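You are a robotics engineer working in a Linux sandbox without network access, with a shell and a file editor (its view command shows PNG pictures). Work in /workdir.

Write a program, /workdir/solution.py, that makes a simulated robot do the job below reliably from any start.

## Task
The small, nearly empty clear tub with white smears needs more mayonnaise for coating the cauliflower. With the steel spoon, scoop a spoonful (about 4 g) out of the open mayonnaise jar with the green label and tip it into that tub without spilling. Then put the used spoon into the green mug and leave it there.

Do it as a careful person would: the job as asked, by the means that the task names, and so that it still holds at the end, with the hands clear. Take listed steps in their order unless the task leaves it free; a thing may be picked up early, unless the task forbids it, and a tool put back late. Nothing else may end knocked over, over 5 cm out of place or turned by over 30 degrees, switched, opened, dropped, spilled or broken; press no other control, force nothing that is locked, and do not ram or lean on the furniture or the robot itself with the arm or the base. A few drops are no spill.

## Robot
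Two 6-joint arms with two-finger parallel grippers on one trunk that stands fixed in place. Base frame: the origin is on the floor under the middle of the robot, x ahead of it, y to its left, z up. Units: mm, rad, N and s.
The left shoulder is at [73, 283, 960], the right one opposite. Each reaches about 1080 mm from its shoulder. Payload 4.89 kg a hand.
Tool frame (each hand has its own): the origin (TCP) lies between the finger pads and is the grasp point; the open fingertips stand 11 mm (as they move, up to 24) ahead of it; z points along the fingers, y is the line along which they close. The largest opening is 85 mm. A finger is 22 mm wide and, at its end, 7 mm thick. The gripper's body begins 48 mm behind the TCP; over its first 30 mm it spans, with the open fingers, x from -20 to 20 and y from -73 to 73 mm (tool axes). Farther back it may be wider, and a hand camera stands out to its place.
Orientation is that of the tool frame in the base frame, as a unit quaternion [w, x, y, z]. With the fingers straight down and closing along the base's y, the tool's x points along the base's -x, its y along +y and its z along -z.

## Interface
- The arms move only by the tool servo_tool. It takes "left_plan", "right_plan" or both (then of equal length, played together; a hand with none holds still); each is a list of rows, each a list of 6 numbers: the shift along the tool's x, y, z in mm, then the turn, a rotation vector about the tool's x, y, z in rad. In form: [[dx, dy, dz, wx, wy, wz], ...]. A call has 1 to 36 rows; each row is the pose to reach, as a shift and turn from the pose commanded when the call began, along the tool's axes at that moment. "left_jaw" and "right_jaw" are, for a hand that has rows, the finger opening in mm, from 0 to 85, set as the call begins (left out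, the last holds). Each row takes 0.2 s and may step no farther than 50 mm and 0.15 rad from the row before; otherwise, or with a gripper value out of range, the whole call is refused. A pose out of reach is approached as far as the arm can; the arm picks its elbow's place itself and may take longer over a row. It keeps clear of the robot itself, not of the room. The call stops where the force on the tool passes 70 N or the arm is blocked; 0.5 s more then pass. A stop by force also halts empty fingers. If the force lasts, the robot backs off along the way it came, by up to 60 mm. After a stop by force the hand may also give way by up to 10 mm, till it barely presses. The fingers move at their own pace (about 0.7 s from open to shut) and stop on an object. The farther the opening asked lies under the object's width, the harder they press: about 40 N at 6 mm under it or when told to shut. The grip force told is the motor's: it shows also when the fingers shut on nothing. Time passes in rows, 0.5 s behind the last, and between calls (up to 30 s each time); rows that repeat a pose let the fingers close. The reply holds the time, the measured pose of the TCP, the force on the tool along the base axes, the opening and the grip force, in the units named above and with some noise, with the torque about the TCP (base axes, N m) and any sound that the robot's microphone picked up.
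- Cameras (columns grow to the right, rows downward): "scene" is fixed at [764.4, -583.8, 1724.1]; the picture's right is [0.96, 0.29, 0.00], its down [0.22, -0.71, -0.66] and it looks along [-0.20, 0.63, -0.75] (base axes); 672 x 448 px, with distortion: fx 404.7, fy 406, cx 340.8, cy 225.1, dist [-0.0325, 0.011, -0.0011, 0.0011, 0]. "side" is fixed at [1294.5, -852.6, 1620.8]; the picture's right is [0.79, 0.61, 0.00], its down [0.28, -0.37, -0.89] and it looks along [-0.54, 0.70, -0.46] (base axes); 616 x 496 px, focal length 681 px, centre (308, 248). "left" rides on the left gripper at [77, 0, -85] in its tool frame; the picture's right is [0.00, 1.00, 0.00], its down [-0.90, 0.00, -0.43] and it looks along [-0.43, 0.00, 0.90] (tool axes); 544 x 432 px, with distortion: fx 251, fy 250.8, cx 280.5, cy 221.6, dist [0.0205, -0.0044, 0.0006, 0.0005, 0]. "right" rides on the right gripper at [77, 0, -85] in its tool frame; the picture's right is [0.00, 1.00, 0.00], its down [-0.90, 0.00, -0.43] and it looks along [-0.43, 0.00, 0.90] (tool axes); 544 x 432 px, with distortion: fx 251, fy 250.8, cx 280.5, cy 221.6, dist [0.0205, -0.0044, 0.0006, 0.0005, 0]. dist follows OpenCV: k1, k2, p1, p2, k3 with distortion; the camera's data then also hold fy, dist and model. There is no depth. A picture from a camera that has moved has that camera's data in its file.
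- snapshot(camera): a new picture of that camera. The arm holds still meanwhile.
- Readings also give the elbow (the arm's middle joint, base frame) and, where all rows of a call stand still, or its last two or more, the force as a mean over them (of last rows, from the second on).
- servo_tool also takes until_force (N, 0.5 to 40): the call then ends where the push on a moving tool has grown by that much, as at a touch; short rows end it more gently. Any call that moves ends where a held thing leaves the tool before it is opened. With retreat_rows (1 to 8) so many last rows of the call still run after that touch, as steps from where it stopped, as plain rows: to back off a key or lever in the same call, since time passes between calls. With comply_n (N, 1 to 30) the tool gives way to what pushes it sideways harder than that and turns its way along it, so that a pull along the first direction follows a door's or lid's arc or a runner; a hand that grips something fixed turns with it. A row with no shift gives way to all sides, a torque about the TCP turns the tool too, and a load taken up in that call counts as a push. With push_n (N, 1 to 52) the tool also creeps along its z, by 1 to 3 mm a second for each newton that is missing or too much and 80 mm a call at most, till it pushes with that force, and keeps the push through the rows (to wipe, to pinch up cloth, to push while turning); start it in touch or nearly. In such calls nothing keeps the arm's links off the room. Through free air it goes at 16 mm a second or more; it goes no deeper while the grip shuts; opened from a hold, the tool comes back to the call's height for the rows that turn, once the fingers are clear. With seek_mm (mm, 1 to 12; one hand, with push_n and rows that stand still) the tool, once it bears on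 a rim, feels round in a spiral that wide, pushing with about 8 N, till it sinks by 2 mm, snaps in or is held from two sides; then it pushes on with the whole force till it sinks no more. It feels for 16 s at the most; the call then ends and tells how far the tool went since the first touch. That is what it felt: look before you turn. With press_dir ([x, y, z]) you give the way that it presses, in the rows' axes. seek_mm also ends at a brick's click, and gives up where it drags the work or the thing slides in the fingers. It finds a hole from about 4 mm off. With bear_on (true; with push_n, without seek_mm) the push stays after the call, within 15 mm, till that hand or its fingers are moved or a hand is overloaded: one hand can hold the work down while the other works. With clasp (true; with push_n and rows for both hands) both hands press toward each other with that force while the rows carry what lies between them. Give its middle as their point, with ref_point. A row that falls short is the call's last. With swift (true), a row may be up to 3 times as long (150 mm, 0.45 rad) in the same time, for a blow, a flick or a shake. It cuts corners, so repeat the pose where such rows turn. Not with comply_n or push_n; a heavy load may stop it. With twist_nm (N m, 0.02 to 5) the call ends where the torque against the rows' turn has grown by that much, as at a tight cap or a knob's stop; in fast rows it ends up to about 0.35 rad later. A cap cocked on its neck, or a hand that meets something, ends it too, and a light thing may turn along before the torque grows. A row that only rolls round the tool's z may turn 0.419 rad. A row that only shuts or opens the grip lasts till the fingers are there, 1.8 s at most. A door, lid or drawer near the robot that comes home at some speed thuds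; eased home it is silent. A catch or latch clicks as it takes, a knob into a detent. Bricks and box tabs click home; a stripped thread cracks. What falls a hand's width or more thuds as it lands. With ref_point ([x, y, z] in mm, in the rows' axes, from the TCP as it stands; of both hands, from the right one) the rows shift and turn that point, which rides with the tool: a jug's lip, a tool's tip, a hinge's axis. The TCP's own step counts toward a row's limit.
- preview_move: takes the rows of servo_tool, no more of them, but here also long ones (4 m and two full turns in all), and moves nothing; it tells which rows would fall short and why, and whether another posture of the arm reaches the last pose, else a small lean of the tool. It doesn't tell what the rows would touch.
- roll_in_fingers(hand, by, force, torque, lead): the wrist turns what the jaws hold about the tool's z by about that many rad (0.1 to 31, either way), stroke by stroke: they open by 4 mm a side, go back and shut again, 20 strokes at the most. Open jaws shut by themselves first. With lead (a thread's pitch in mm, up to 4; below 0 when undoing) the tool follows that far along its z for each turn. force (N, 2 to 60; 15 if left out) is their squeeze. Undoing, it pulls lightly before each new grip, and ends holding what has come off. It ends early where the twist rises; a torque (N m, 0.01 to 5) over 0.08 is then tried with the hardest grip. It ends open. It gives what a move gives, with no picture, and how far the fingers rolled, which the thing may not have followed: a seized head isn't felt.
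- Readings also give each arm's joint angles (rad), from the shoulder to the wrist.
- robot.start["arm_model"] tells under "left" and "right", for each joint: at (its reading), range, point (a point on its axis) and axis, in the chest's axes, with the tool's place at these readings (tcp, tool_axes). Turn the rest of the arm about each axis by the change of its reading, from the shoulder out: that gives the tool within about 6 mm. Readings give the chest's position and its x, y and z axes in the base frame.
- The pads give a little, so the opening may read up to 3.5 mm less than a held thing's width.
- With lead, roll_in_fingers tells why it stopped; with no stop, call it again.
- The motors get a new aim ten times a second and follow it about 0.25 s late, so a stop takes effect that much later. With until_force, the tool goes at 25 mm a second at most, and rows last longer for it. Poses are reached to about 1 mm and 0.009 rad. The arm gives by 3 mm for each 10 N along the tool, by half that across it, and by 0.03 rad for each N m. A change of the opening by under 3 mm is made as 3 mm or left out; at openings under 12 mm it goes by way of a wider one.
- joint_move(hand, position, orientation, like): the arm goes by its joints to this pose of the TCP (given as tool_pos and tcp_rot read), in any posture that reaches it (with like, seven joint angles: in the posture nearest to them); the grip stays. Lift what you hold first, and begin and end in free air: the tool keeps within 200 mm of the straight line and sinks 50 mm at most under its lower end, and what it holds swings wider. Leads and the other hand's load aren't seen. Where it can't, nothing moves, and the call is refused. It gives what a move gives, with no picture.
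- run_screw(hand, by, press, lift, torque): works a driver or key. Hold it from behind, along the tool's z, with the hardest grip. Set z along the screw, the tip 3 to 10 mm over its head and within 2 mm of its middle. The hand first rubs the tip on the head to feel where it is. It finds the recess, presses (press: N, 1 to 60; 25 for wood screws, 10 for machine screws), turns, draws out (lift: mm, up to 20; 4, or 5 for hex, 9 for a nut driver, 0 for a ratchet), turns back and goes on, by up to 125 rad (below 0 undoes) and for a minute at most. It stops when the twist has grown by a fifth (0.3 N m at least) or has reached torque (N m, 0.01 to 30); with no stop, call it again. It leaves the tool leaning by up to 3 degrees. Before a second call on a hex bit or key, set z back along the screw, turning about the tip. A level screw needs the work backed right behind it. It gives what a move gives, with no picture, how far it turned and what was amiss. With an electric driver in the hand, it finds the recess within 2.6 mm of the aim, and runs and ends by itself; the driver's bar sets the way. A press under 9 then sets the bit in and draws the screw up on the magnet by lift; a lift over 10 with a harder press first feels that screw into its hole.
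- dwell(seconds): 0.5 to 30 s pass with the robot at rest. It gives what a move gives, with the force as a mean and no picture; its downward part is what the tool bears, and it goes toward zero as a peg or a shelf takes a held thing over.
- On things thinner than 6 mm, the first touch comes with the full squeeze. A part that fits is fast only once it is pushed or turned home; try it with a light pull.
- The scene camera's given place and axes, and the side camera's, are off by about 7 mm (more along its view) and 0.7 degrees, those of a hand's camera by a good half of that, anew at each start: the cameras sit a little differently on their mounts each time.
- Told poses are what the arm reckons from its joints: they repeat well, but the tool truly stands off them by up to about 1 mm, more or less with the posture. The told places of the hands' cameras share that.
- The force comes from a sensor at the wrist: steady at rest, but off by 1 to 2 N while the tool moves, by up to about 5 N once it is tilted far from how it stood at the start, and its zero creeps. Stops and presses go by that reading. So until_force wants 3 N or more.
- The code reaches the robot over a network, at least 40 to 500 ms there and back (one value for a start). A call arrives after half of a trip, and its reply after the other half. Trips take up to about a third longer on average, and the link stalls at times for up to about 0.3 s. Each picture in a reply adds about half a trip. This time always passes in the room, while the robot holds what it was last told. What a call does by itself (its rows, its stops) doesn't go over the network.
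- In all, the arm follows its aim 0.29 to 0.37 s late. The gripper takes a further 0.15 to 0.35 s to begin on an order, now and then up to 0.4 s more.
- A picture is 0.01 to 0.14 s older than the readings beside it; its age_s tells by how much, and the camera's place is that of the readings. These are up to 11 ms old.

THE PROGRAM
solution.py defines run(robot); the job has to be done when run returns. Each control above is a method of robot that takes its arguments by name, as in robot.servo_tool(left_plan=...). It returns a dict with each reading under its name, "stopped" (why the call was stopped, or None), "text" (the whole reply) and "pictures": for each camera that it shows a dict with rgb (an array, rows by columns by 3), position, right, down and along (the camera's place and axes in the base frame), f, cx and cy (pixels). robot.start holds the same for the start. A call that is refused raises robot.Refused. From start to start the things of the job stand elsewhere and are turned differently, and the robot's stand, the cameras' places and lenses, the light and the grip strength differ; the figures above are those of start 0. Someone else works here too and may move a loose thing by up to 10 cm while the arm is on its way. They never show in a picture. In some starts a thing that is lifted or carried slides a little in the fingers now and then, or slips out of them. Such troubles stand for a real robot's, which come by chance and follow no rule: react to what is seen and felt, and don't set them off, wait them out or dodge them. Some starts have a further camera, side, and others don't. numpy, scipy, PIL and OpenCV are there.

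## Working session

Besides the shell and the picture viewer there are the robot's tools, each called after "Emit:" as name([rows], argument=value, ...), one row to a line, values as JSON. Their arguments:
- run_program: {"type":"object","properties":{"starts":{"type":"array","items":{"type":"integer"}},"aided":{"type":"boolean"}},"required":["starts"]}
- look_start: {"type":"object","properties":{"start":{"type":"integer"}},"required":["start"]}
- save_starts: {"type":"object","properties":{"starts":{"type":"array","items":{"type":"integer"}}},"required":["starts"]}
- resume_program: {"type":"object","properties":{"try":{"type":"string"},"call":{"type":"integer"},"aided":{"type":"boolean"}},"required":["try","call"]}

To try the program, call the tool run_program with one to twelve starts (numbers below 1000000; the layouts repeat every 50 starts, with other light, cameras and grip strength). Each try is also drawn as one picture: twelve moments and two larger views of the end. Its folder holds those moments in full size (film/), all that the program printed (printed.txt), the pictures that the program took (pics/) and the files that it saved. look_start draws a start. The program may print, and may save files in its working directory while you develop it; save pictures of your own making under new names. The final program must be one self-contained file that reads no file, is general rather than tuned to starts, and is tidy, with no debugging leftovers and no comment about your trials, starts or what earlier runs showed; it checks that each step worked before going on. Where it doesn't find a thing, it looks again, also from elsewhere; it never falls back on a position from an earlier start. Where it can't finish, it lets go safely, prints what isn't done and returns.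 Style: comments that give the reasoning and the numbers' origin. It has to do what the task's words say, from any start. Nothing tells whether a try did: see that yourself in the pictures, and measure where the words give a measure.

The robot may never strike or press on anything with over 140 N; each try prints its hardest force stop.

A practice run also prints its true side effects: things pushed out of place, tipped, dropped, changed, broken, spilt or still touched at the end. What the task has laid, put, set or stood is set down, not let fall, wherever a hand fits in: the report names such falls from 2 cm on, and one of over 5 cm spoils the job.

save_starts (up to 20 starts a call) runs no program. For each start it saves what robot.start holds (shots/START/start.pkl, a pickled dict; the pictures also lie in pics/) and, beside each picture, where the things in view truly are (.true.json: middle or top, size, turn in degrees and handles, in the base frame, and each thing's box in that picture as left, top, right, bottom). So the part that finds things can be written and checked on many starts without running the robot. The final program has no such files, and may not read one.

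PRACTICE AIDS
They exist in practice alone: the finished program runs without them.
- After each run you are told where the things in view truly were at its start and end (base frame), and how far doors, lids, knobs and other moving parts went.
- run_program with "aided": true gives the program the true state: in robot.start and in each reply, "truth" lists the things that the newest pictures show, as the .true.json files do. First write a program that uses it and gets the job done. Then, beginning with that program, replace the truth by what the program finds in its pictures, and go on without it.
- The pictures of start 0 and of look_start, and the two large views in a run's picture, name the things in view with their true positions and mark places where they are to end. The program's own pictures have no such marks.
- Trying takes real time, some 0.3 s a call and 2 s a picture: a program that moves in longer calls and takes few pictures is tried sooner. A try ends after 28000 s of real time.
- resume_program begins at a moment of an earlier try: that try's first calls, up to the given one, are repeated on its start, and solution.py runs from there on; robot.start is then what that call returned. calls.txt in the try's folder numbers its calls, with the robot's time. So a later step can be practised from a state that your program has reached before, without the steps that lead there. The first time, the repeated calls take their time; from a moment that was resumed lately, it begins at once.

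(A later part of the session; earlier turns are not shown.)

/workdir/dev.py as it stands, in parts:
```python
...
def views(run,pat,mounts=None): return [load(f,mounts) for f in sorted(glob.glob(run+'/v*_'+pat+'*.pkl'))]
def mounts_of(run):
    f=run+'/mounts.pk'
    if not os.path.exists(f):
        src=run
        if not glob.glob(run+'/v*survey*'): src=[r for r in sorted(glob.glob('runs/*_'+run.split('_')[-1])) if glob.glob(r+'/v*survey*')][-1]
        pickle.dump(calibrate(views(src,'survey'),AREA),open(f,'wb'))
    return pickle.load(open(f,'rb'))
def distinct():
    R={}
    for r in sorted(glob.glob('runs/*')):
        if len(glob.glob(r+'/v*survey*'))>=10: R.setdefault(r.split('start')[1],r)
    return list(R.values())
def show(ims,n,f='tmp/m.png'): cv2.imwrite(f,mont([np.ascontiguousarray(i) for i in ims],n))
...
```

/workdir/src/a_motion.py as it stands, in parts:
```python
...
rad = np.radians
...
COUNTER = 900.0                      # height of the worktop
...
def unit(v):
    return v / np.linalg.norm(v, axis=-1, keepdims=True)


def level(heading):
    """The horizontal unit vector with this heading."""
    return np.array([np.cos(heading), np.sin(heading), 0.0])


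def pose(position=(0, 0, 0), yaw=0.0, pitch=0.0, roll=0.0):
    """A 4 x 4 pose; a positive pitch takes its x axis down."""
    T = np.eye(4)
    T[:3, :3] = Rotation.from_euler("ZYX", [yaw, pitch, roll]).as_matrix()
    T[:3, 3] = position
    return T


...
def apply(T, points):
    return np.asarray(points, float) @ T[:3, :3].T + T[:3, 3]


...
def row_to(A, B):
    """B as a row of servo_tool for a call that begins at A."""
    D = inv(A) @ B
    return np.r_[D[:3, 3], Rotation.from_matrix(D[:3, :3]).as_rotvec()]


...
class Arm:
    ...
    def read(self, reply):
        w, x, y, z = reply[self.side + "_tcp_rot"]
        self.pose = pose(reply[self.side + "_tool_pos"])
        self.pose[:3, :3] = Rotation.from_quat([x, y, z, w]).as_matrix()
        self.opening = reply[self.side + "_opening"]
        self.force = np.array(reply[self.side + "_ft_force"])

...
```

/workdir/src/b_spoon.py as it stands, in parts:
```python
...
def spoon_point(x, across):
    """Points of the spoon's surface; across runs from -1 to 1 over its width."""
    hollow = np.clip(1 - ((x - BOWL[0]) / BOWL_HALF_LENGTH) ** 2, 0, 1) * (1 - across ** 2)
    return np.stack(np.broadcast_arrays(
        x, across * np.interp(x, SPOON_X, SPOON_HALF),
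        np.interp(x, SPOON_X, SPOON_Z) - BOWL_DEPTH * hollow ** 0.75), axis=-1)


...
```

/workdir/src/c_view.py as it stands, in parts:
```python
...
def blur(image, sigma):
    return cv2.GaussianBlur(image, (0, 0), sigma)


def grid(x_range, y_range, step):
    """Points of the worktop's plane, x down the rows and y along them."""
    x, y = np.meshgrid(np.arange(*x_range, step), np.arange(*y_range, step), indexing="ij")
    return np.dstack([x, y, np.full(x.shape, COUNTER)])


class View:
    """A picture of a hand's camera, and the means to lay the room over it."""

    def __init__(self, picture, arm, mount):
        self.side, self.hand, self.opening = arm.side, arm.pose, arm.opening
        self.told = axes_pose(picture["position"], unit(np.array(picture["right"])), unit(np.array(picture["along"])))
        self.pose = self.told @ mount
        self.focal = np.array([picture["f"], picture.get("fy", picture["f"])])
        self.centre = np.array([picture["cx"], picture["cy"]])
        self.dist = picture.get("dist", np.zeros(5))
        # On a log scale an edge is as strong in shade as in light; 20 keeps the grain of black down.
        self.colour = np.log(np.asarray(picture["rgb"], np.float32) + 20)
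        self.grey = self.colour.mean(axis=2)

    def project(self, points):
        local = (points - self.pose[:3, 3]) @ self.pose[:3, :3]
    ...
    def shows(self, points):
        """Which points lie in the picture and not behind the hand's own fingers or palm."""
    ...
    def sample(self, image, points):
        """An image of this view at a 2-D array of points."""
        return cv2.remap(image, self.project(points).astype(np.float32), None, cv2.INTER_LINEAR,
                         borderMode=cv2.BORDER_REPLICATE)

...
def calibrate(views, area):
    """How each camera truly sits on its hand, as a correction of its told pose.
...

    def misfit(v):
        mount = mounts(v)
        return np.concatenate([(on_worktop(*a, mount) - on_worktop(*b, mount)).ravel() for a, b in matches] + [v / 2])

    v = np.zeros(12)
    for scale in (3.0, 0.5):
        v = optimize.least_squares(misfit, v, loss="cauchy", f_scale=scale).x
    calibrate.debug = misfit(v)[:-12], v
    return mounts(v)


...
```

View /workdir/tmp/m.png

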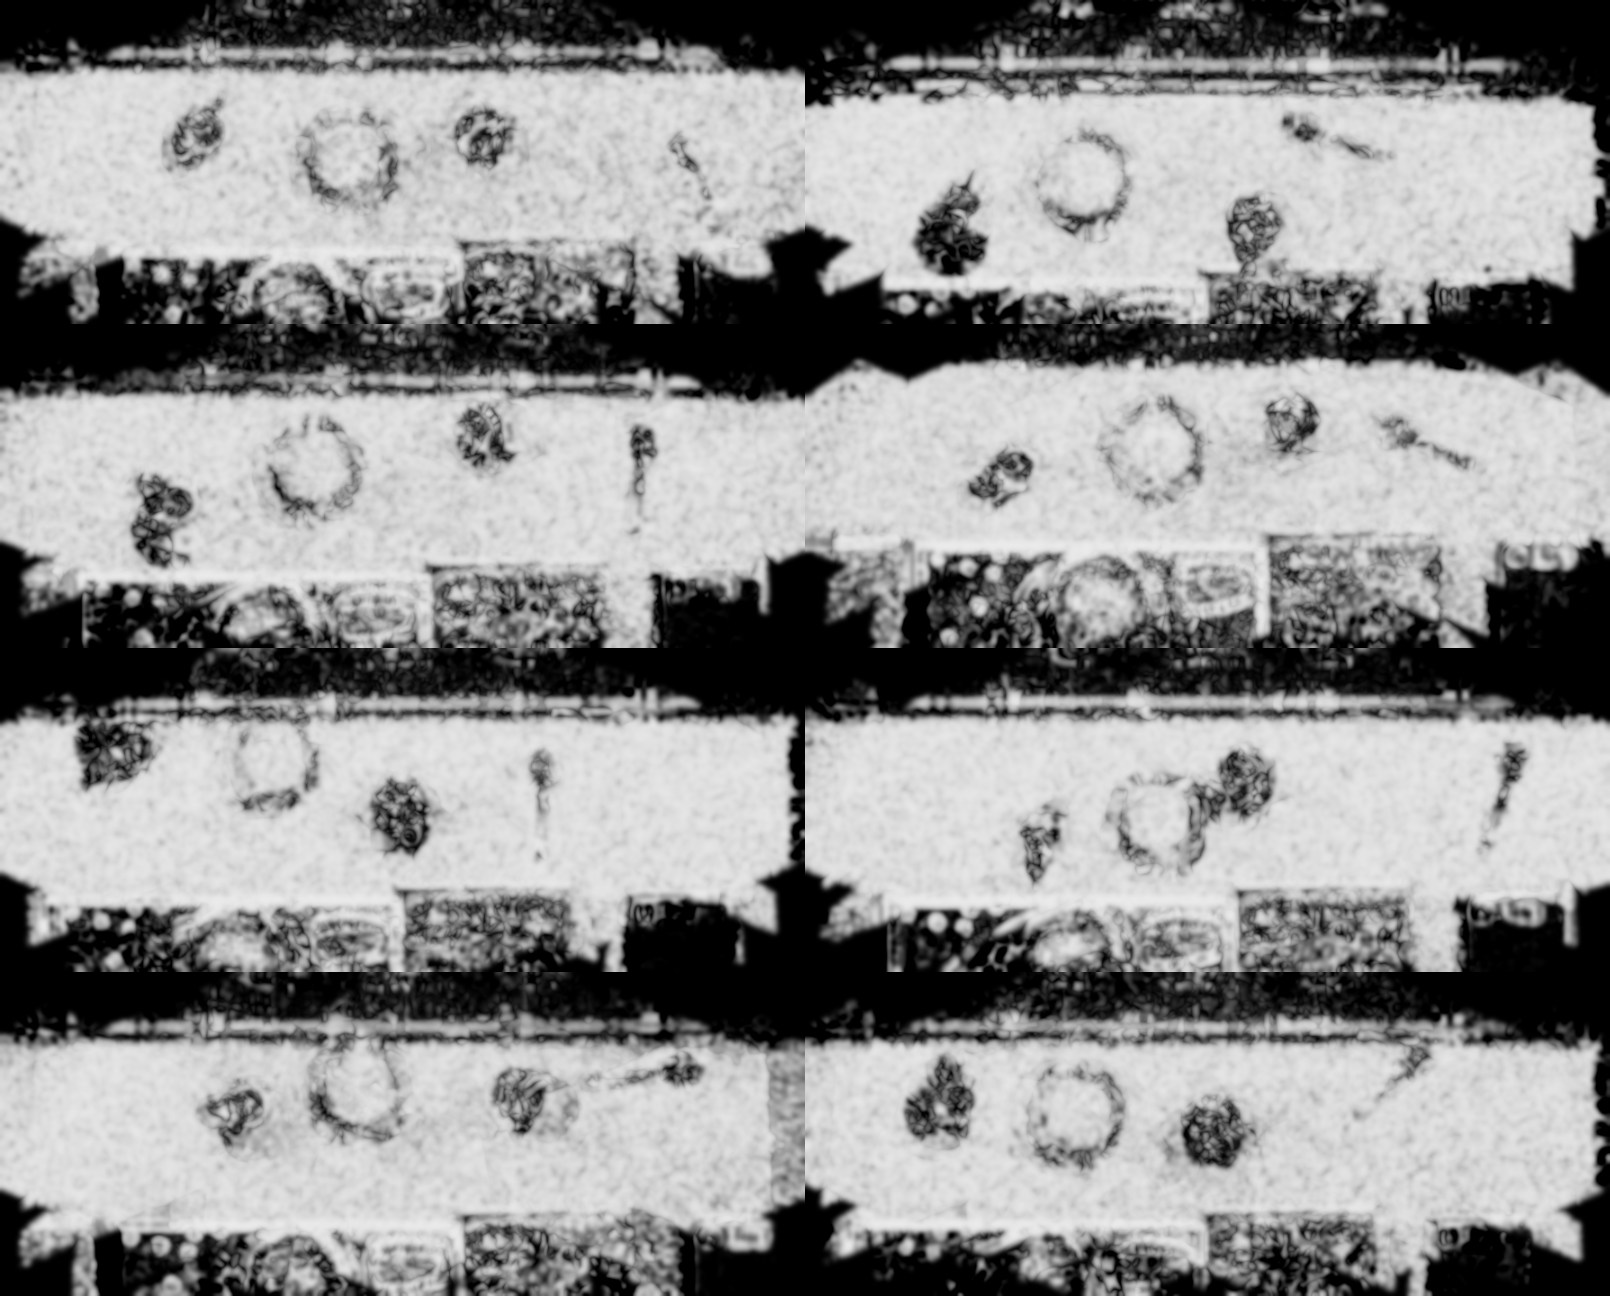

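```bash
cd /workdir; cat tmp/vw.py tmp/mont.py; ls runs/018_start1; python3 -c "
from dev import *
V=views('runs/018_start1','survey')
show([v.rgb[...,::-1] for v in V[:9]],3)
"
```

```text
import sys,pickle,cv2,numpy as np,glob
sys.path.insert(0,'/workdir/tmp')
from mont import mont
# vw.py NCOLS SCALE x0,y0,x1,y1 pkls...
n=int(sys.argv[1]);sc=float(sys.argv[2]);b=[int(v) for v in sys.argv[3].split(',')];ims=[]
for f in sys.argv[4:]:
    im=pickle.load(open(f,'rb'))['pic']['rgb'][b[1]:b[3],b[0]:b[2],::-1]
    im=cv2.resize(im,None,fx=sc,fy=sc,interpolation=cv2.INTER_CUBIC if sc>1 else cv2.INTER_AREA)
    cv2.putText(im,f.replace('runs/','').replace('.pkl','').replace('start',''),(5,15),0,0.5,(0,0,255),1)
    ims.append(im)
cv2.imwrite('/workdir/tmp/m.png',mont(ims,n))
import pickle,json,glob,numpy as np,cv2,os,sys
def mont(ims,n):
    h=max(i.shape[0] for i in ims);w=max(i.shape[1] for i in ims)
    R=(len(ims)+n-1)//n
    M=np.zeros((R*h,n*w,3),np.uint8)
    for k,i in enumerate(ims): M[k//n*h:k//n*h+i.shape[0],k%n*w:k%n*w+i.shape[1]]=i
    return M
if __name__=='__main__':
    ims=[]
    for i in range(int(sys.argv[2]),int(sys.argv[3])):
        s=pickle.load(open(f'shots/{i}/start.pkl','rb'))
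        im=s['pictures'][sys.argv[1]]['rgb'][...,::-1].copy()
        cv2.putText(im,str(i),(5,25),0,0.8,(0,0,255),2)
        ims.append(im)
    cv2.imwrite('tmp/m.png',mont(ims,3))
calls.txt
film
film.png
pics
printed.txt
solution.py
v01_survey_right.pkl
v02_survey_right.pkl
v03_survey_right.pkl
v04_survey_right.pkl
v05_survey_right.pkl
v06_survey_left.pkl
v07_survey_left.pkl
v08_survey_left.pkl
v09_survey_left.pkl
v10_survey_left.pkl
v11_close_left.pkl
v12_close_left.pkl
v13_pick130_left.pkl
v14_pick24_left.pkl
v15_lifted_left.pkl
```

View /workdir/tmp/m.png

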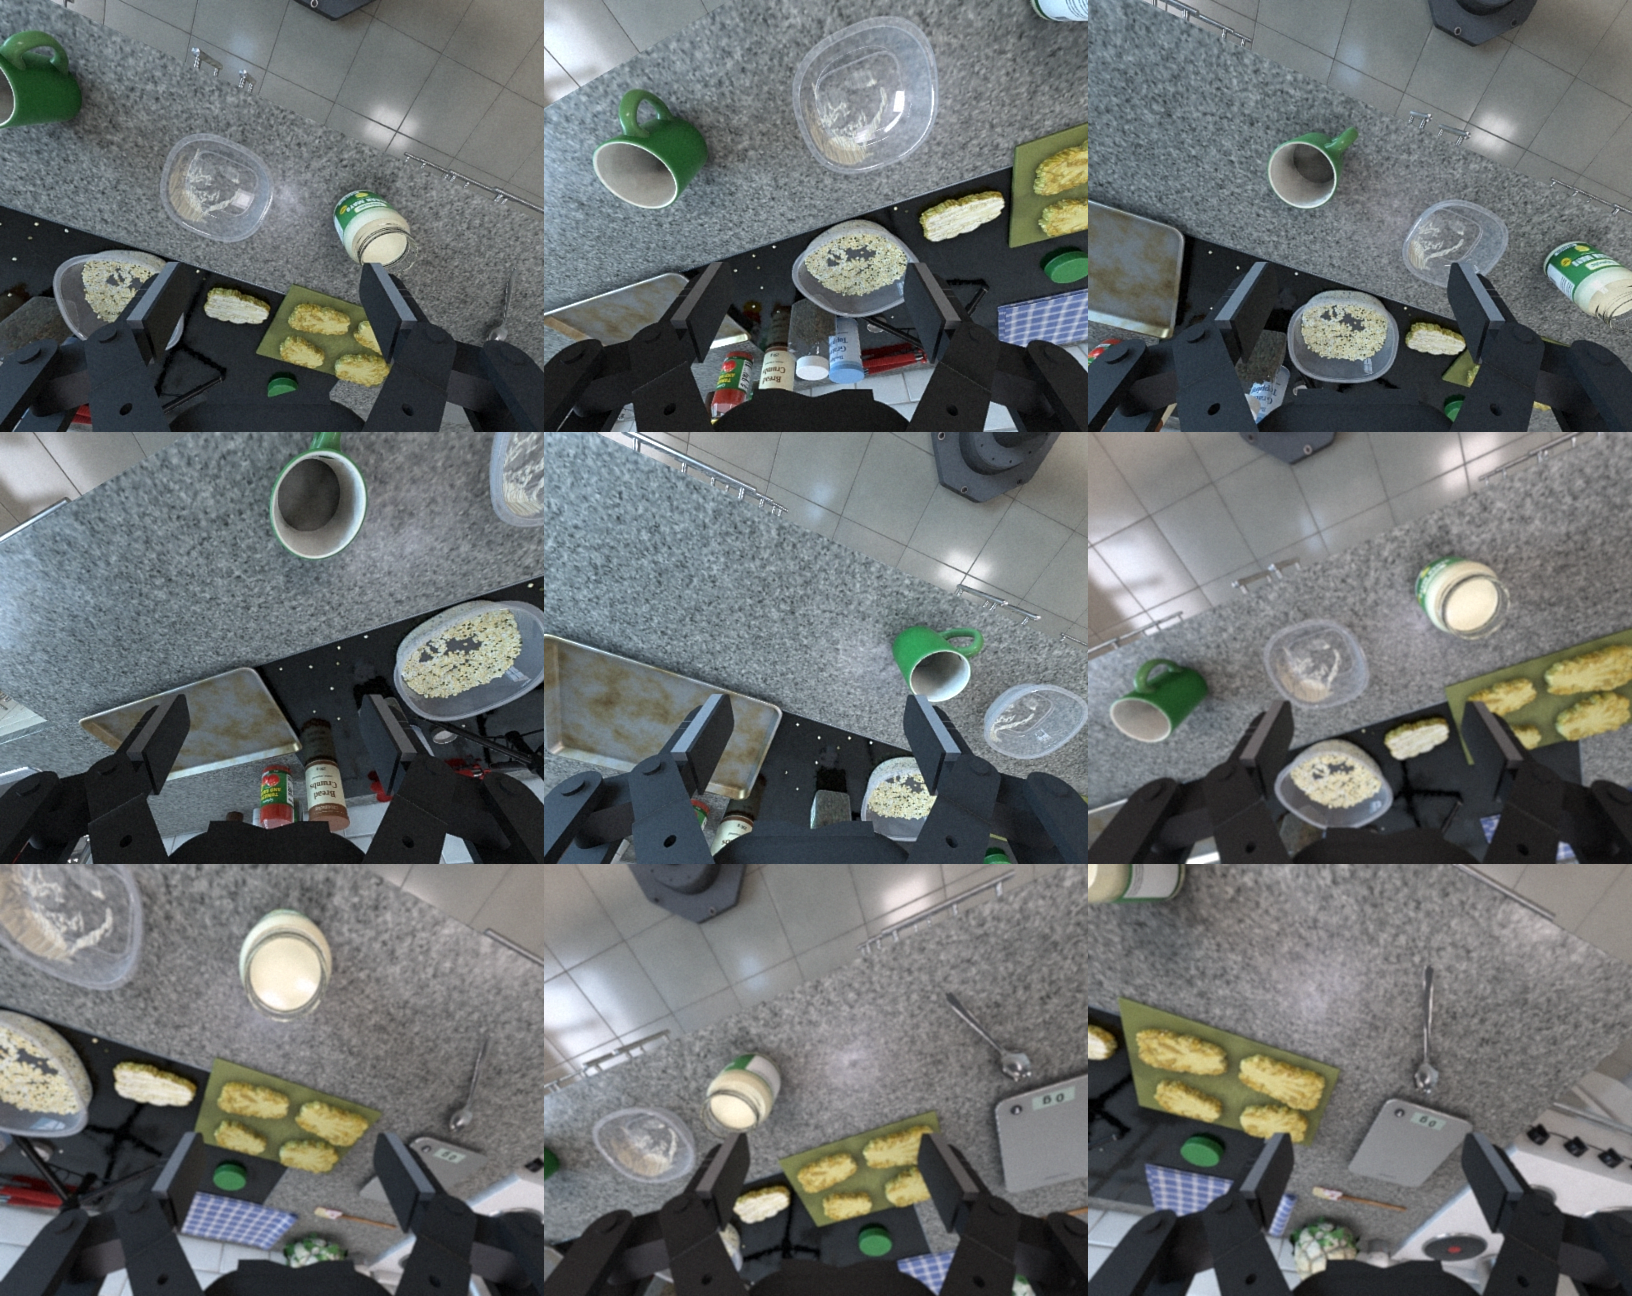

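```bash
cd /workdir; cat > t2.py <<'E'
from dev import *
NAMES={'jar':'vegan mayonnaise jar','tub':'mayonnaise tub','mug':'mug','spoon':'spoon'}
R=distinct();ims=[]
def ef(flat):
    gx=cv2.Sobel(flat,-1,0,1);gy=cv2.Sobel(flat,-1,1,0)
    return np.sqrt((gx**2+gy**2).sum(2))
for name,zs,h in (('tub',(903,930,937,940),100),('mug',(985,990,995,1000),100),('jar',(998,1015,1022,1026),100)):
  acc={z:[0,0] for z in zs}
  for r in R:
    V=views(r,'survey',mounts_of(r));t=V[-1].d['known'][NAMES[name]]
    if name=='tub': print(t['size'],t['centre'],t['yaw'])
    for z in zs:
        G=grid((-h,h),(-h,h),0.5);G[...,2]=z
        G=apply(pose(np.r_[t['centre'][:2],0],rad(t['yaw'])),G)
        for v in V:
            w=v.shows(G)*(np.linalg.norm((v.pose[:2,3]-t['centre'][:2]))<200)
            acc[z][0]+=v.sample(v.colour,G)*w[...,None];acc[z][1]+=w
  for z in zs:
    a=np.exp(acc[z][0]/acc[z][1][...,None])-20
    ims.append(np.clip((a[...,::-1]-40)*1.5,0,255).astype(np.uint8))
show(ims,4)
E
python3 t2.py
```

```text
[152.0, 149.0, 40.0] [716.0, -35.0, 920.0] 88.0
[152.0, 149.0, 40.0] [749.0, -145.0, 920.0] 144.0
[152.0, 149.0, 40.0] [692.0, -92.0, 920.0] 111.0
[152.0, 149.0, 40.0] [662.0, -32.0, 920.0] -149.0
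[152.0, 149.0, 40.0] [639.0, -162.0, 920.0] -174.0
[152.0, 149.0, 40.0] [737.0, -27.0, 920.0] 84.0
[152.0, 149.0, 40.0] [651.0, -16.0, 920.0] 98.0
[152.0, 149.0, 40.0] [689.0, -163.0, 920.0] 167.0
[152.0, 149.0, 40.0] [670.0, -18.0, 920.0] 17.0
[152.0, 149.0, 40.0] [651.0, 48.0, 920.0] 1.0
[152.0, 149.0, 40.0] [731.0, -11.0, 920.0] -149.0
```

View /workdir/tmp/m.png

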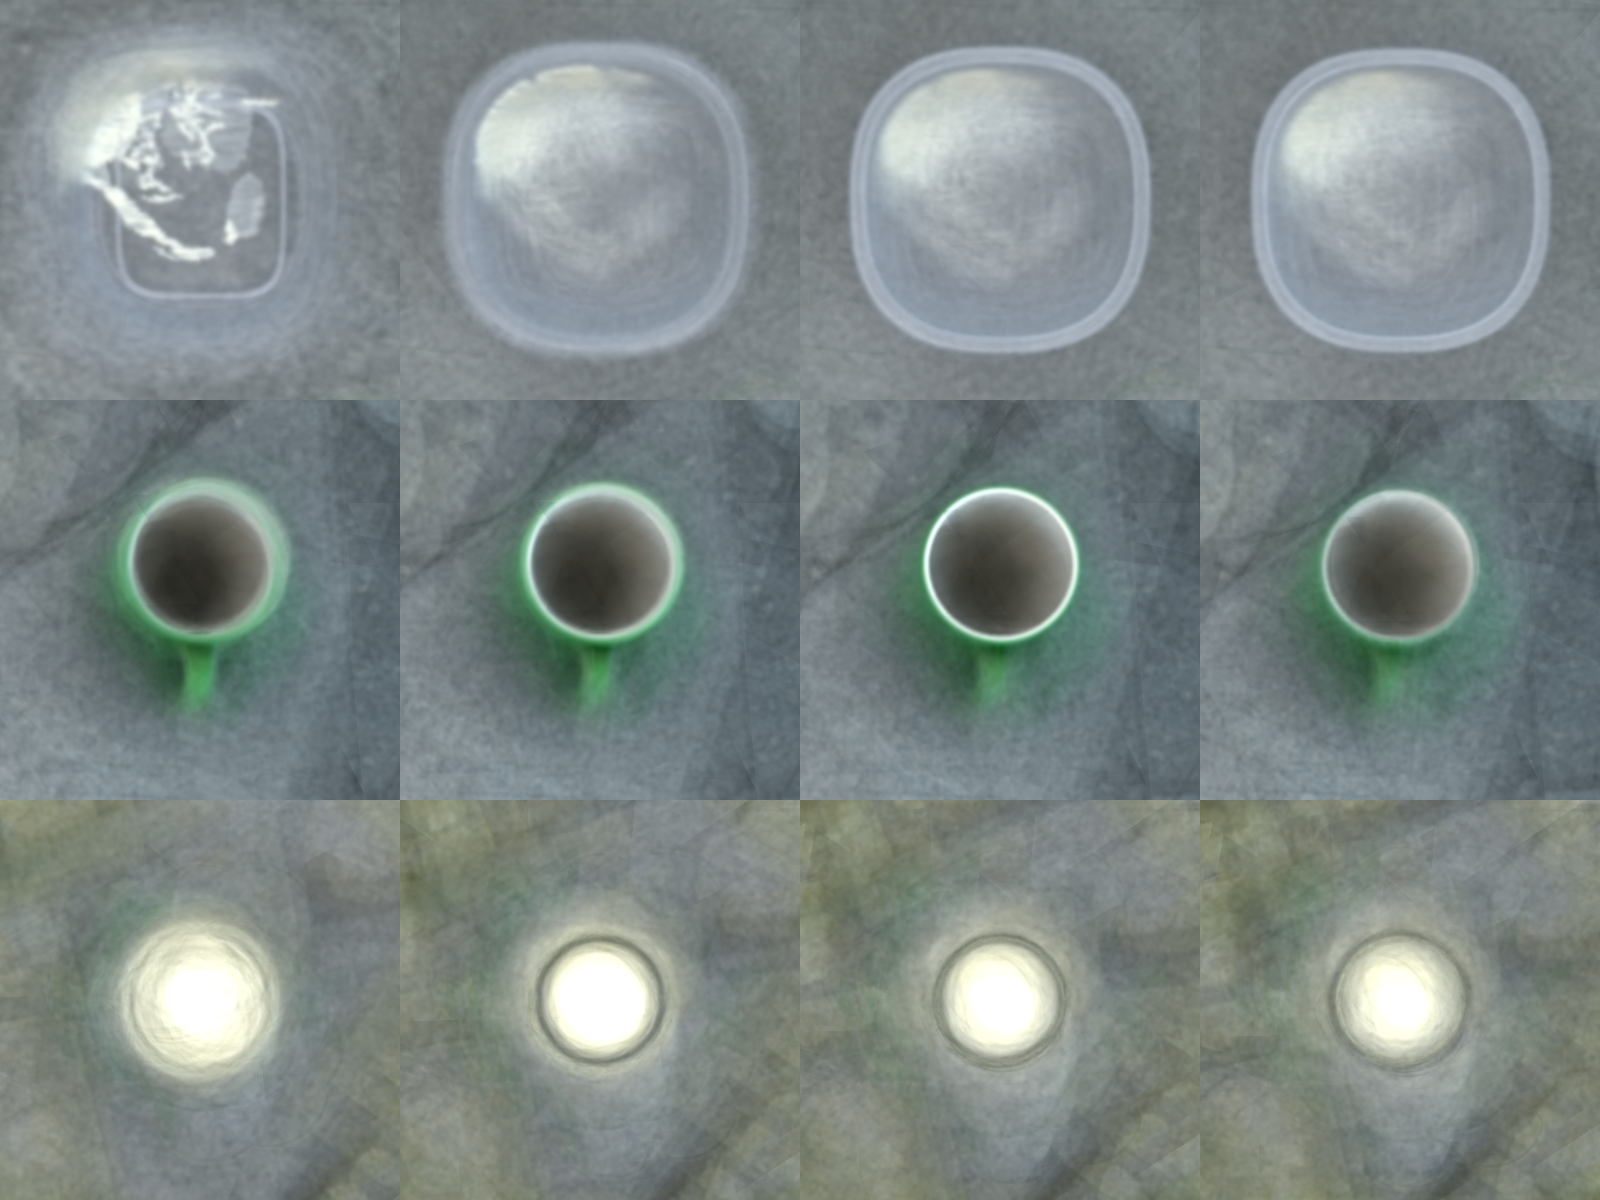

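```bash
cd /workdir; ls runs/018_start11 runs/013_start5| tr '\n' ' '; python3 tmp/vw.py 3 1 0,0,544,432 runs/013_start5/v1[1-9]*.pkl runs/013_start5/v2[0-2]*.pkl
```

```text
runs/013_start5: calls.txt film film.png mounts.pk pics printed.txt solution.py v01_survey_right.pkl v02_survey_right.pkl v03_survey_right.pkl v04_survey_right.pkl v05_survey_right.pkl v06_survey_left.pkl v07_survey_left.pkl v08_survey_left.pkl v09_survey_left.pkl v10_survey_left.pkl v11_close_left.pkl v12_close_left.pkl v13_pick130_left.pkl v14_pick24_left.pkl v15_lifted_left.pkl v16_shown_left.pkl v17_shown_right.pkl v18_given_left.pkl v19_given_right.pkl v20_bare_left.pkl v21_jar_left.pkl v22_jar_right.pkl v23_jar_left.pkl v24_jar_right.pkl v25_deep_right.pkl v26_loaded_left.pkl v27_loaded_right.pkl v28_tub_right.pkl v29_tub_right.pkl v30_tipped_right.pkl v31_emptied_left.pkl v32_emptied_right.pkl v33_mug_right.pkl v34_mug_right.pkl v35_mugheld_right.pkl v36_mugdone_right.pkl  runs/018_start11: calls.txt film film.png pics printed.txt solution.py v01_survey_right.pkl v02_survey_right.pkl v03_survey_right.pkl v04_survey_right.pkl v05_survey_right.pkl v06_survey_left.pkl v07_survey_left.pkl v08_survey_left.pkl v09_survey_left.pkl v10_survey_left.pkl v11_close_left.pkl v12_close_left.pkl v13_pick130_left.pkl v14_pick24_left.pkl v15_pick130_left.pkl v16_pick24_left.pkl v17_lifted_left.pkl v18_shown_left.pkl v19_shown_right.pkl v20_given_left.pkl v21_given_right.pkl v22_bare_left.pkl v23_jar_left.pkl v24_jar_right.pkl v25_jar_left.pkl v26_jar_right.pkl v27_deep_right.pkl v28_loaded_left.pkl v29_loaded_right.pkl v30_tub_right.pkl v31_tub_right.pkl v32_tipped_right.pkl v33_emptied_left.pkl v34_emptied_right.pkl v35_mug_right.pkl v36_mug_right.pkl v37_mugheld_right.pkl v38_mugdone_right.pkl 
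```

View /workdir/tmp/m.png

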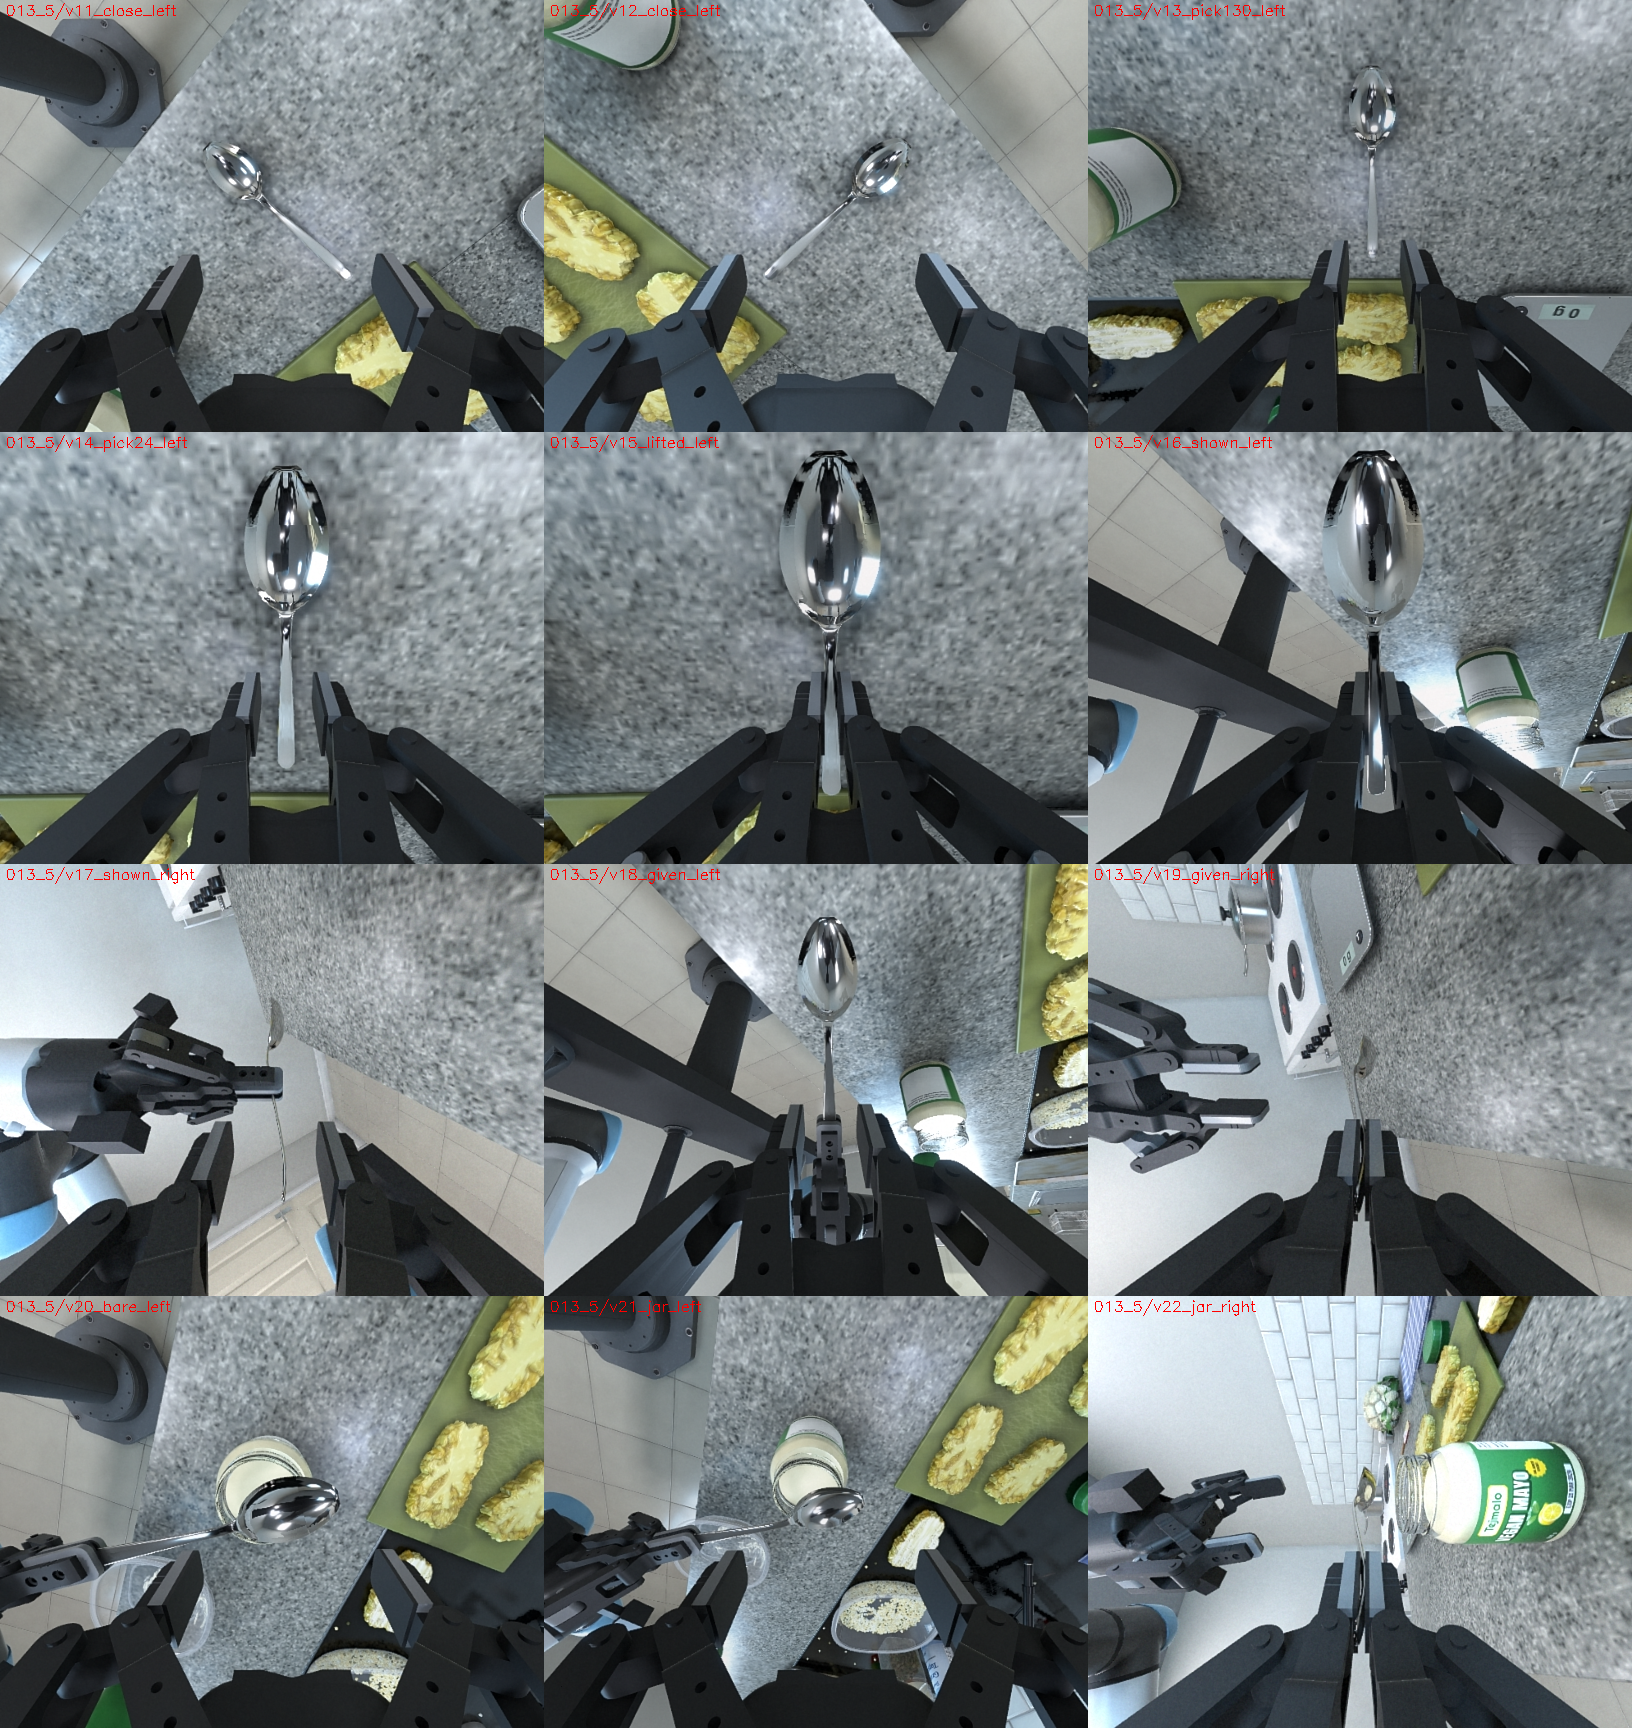

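```bash
cd /workdir; python3 - <<'E'
s=open('src/c_view.py').read()
s=s.replace("    calibrate.debug = misfit(v)[:-12], v\n","")
s=s.replace('''class View:
''','''def edge_field(colour, sigma=0.0):
    """The edges of an image as complex numbers: twice the angle of their run, and a size of 0 to 1."""
    across, down = (cv2.Sobel(colour, -1, dx, 1 - dx, scale=1 / 8) for dx in (1, 0))
    field = -(across ** 2 - down ** 2 + 2j * across * down).mean(axis=2)
    size = np.sqrt(np.abs(field)) + 1e-6
    # Steps of the granite's own strength, 4 % a pixel, count half; glints count little more.
    field /= size * (size + 0.04)
    field = np.dstack([field.real, field.imag]).astype(np.float32)
    return blur(field, sigma) if sigma else field


class View:
''')
s=s.replace('''        self.grey = self.colour.mean(axis=2)
''','''        self.grey = self.colour.mean(axis=2)
        self.edges = edge_field(self.colour)
''')
open('src/c_view.py','w').write(s)
E
cat > src/c_fit.py <<'E'


# --------------------------------------------------------------------------- outlines

def curve(points):
    """A line of points as short pieces: their middles, and points 1 mm along from these."""
    middles = (points[1:] + points[:-1]) / 2
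    return np.stack([middles, middles + unit(np.diff(points, axis=0))], axis=1)


def ring(radius, height, squareness=2.0, count=48):
    """A level circle, or with more squareness a rounded square."""
    turn = np.linspace(0, 2 * np.pi, count + 1)
    reach = radius / (np.abs(np.cos(turn)) ** squareness + np.abs(np.sin(turn)) ** squareness) ** (1 / squareness)
    return curve(np.c_[reach * np.cos(turn), reach * np.sin(turn), np.full(count + 1, height - COUNTER)])


def spoon_outline(first=-94.5):
    """The spoon's edge from a place along it to the tip."""
    x = np.r_[-94.5, -93, np.arange(-90, 33, 3.5), np.arange(34, 91, 2.0), 91.5, 93, 94.5]
    return np.vstack([curve(spoon_point(x[x >= first], side)) for side in (-1.0, 1.0)])


def agreement(views, outline, poses, blurring=0.0):
    """For each pose and piece of an outline, how well an edge runs along it in the views that show it."""
    pieces = np.einsum("kij,nmj->knmi", poses[:, :3, :3], outline) + poses[:, None, None, :3, 3]
    middle = pieces[len(pieces) // 2, :, 0]
    total, weight = 0.0, 1e-6
    for view in views:
        shown = view.shows(middle)
        if shown.any():
            pixels = view.project(pieces).astype(np.float32)
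            run = unit(pixels[:, :, 1] - pixels[:, :, 0] + 1e-6)
            sigma = blurring * view.focal[0] / np.linalg.norm(middle.mean(axis=0) - view.pose[:3, 3])
            edges = cv2.remap(blur(view.edges, max(sigma, 0.5)), np.ascontiguousarray(pixels[:, :, 0]), None, cv2.INTER_LINEAR)
            along = edges[..., 0] * (run[..., 0] ** 2 - run[..., 1] ** 2) + edges[..., 1] * 2 * run[..., 0] * run[..., 1]
            total, weight = total + along * shown, weight + shown.sum()
    return total / weight + np.zeros(pieces.shape[:2])


def fit(views, outline, guess, spread, pivot=(0, 0, 0)):
    """The pose near a guess that lays an outline best on the edges of the views, and its score.

    spread is the doubt about the guess: mm along its axes and degrees about them, through the pivot.
    Clouds of poses are scored, each drawn round the best of the one before.
    """
    random = np.random.default_rng(0)
    spread = np.multiply(spread, [1, 1, 1, rad(1), rad(1), rad(1)])
    lever = np.r_[1, 1, 1, np.abs(outline[:, 0] - pivot).max(axis=0)[[1, 0, 0]]]
    cloud = random.normal(size=(900, 6))

    def poses(cloud):
        T = np.tile(np.eye(4), (len(cloud), 1, 1))
        T[:, :3, :3] = Rotation.from_rotvec(cloud[:, 3:] * spread[3:]).as_matrix()
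        T[:, :3, 3] = cloud[:, :3] * spread[:3]
        return guess @ pose(pivot) @ T @ pose(np.negative(pivot))
    for _ in range(10):
        cloud[len(cloud) // 2] = cloud.mean(axis=0)
        coarseness = (cloud.std(axis=0) * spread * lever)[[0, 1, 5]].mean()
        scores = agreement(views, outline, poses(cloud), min(coarseness / 3, 2)).sum(axis=1)
        # A slight pull toward the guess settles what the pictures leave open.
        best = cloud[np.argsort(0.002 * (cloud ** 2).sum(axis=1) - scores)[:30]]
        cloud = random.multivariate_normal(best.mean(axis=0), 1.5 * np.cov(best.T), 250)
    found = poses(best.mean(axis=0, keepdims=True))
    return found[0], agreement(views, outline, found).sum()
E
cat >> dev.py <<'E'
NAMES={'jar':'vegan mayonnaise jar','tub':'mayonnaise tub','mug':'mug','spoon':'spoon'}
def true_place(v,n):
    t=v.d['known'][NAMES[n]];c=np.array(t['centre'],float);c[2]=900
    if n=='mug': c-=18.5*level(rad(t['yaw']))
    return c
def true_lying(v):
    t=v.d['known']['spoon'];return pose(np.r_[t['centre'][:2],900],rad(t['yaw']))
def diff(A,B):
    r=row_to(A,B);return np.r_[r[:3],np.degrees(r[3:])]
def overlay(v,outl,T,sc=3,pad=15,size=None):
    p=v.project(apply(T,outl[:,0]));im=cv2.resize(v.rgb[...,::-1],None,fx=sc,fy=sc,interpolation=cv2.INTER_CUBIC)
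    for q,s in zip(p,v.shows(apply(T,outl[:,0]))): cv2.circle(im,tuple(np.round((q+.5)*sc-.5).astype(int)),1,(0,0,255) if s else (255,0,0),-1)
    lo=np.clip((p.min(0)-pad)*sc,0,None).astype(int);hi=((p.max(0)+pad)*sc).astype(int)
    im=im[lo[1]:hi[1],lo[0]:hi[0]]
    if size and im.size:
        k=size/max(im.shape[:2]);im=cv2.resize(im,None,fx=k,fy=k,interpolation=cv2.INTER_AREA if k<1 else cv2.INTER_LINEAR)
    return im if im.size else np.zeros((5,5,3),np.uint8)
def allruns(tag): return [r for r in sorted(glob.glob('runs/*')) if glob.glob(r+'/v*_'+tag+'*.pkl')]
E
cat > t3.py <<'E'
from dev import *
O=spoon_outline();ims=[]
for r in distinct():
    M=mounts_of(r);V=views(r,'close',M);T=true_lying(V[-1]);t=time.time()
    F,s=fit(V,O,T@pose((3,-3,0),0.05),(5,5,0,0,0,4));t=time.time()-t
    F2,s2=fit(V,O,F,(1,1,2,5,1.5,1))
    _,sf=fit(V,O,T@pose((0,0,0),np.pi),(5,5,0,0,0,4))
    _,s0=fit(V,O,T@pose((0,50,0)),(5,5,0,0,0,4))
    v=views(r,'pick24',M)[-1];T3=true_lying(v);F3,s3=fit([v],O,T3,(2,2,0,0,0,2));_,s4=fit([v],O,T3@pose((0,30,0)),(2,2,0,0,0,2))
    print(r[5:],'%.2fs'%t,diff(T,F)[[0,1,5]],'%.2f'%s,diff(T,F2),'%.2f flip %.2f none %.2f'%(s2,sf,s0),'| p24',diff(T3,F3)[[0,1,5]],'%.2f %.2f'%(s3,s4),v.d['known']['spoon']['tilt'])
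    if len(ims)<6: ims.append(overlay(v,O,F3))
show(ims,6)
E
python3 t3.py
```

```text
013_start1 0.40s [2.3 0.7 0.8] 0.36 [ 2.   0.4  2.7 -1.8 -1.2  0.4] 0.40 flip 0.19 none 0.08 | p24 [3.  0.2 0.2] 0.43 0.07 14
013_start2 0.37s [ 1.4  0.2 -0.6] 0.44 [ 1.4  0.3  0.2  0.8 -0.8 -0.7] 0.45 flip 0.26 none 0.04 | p24 [ 2.6  0.  -0.1] 0.55 0.15 0
013_start3 0.37s [ 1.  -0.   0.4] 0.42 [0.3 0.1 1.8 0.6 0.6 0.1] 0.44 flip 0.20 none 0.08 | p24 [ 0.9 -0.3 -0. ] 0.54 0.11 0
013_start4 0.37s [ 1.  -0.3  0.2] 0.42 [ 0.9 -0.4 -0.2 -0.7 -2.2 -0.2] 0.44 flip 0.23 none 0.10 | p24 [-3.5 -0.7  2.1] 0.45 0.08 14
013_start5 0.38s [0.5 0.3 0.3] 0.46 [ 0.6  0.2  0.2 -1.   0.5  0.2] 0.46 flip 0.19 none 0.08 | p24 [ 0.5  0.1 -0. ] 0.55 0.16 0
013_start6 0.36s [ 2.3 -0.4  0.2] 0.47 [ 2.3 -0.7  1.9 -3.6 -0.  -0.2] 0.51 flip 0.15 none 0.03 | p24 [ 2.5 -0.4 -0. ] 0.60 0.09 0
013_start7 0.37s [ 0.7 -1.4  0. ] 0.46 [ 0.6 -0.7  1.7  2.5  0.7  0.1] 0.48 flip 0.23 none 0.14 | p24 [ 2.6 -0.9 -0.2] 0.51 0.15 0
013_start8 0.39s [ 2.4  0.  -0.4] 0.42 [ 2.2 -0.2  1.2 -2.9 -1.6 -0.5] 0.46 flip 0.25 none 0.16 | p24 [ 1.5  0.2 -1.6] 0.41 0.13 17
016_start10 0.37s [ 1.7 -0.1  0.2] 0.41 [ 1.1 -0.2  1.8  1.1 -1.5  0. ] 0.44 flip 0.24 none 0.10 | p24 [ 2.8 -0.  -0.3] 0.47 0.13 0
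016_start11 0.38s [ 1.7 -1.2  0.1] 0.41 [ 1.6 -1.9  0.4 -4.7  0.4 -0.2] 0.43 flip 0.23 none 0.06 | p24 [ 1.9 -1.8 -0.1] 0.55 0.16 0
016_start9 0.36s [0.8 0.  0.3] 0.47 [ 0.6  0.2  1.8 -0.5 -1.5  0.4] 0.50 flip 0.24 none 0.02 | p24 [ 0.9  0.9 -0.8] 0.42 0.02 14
```

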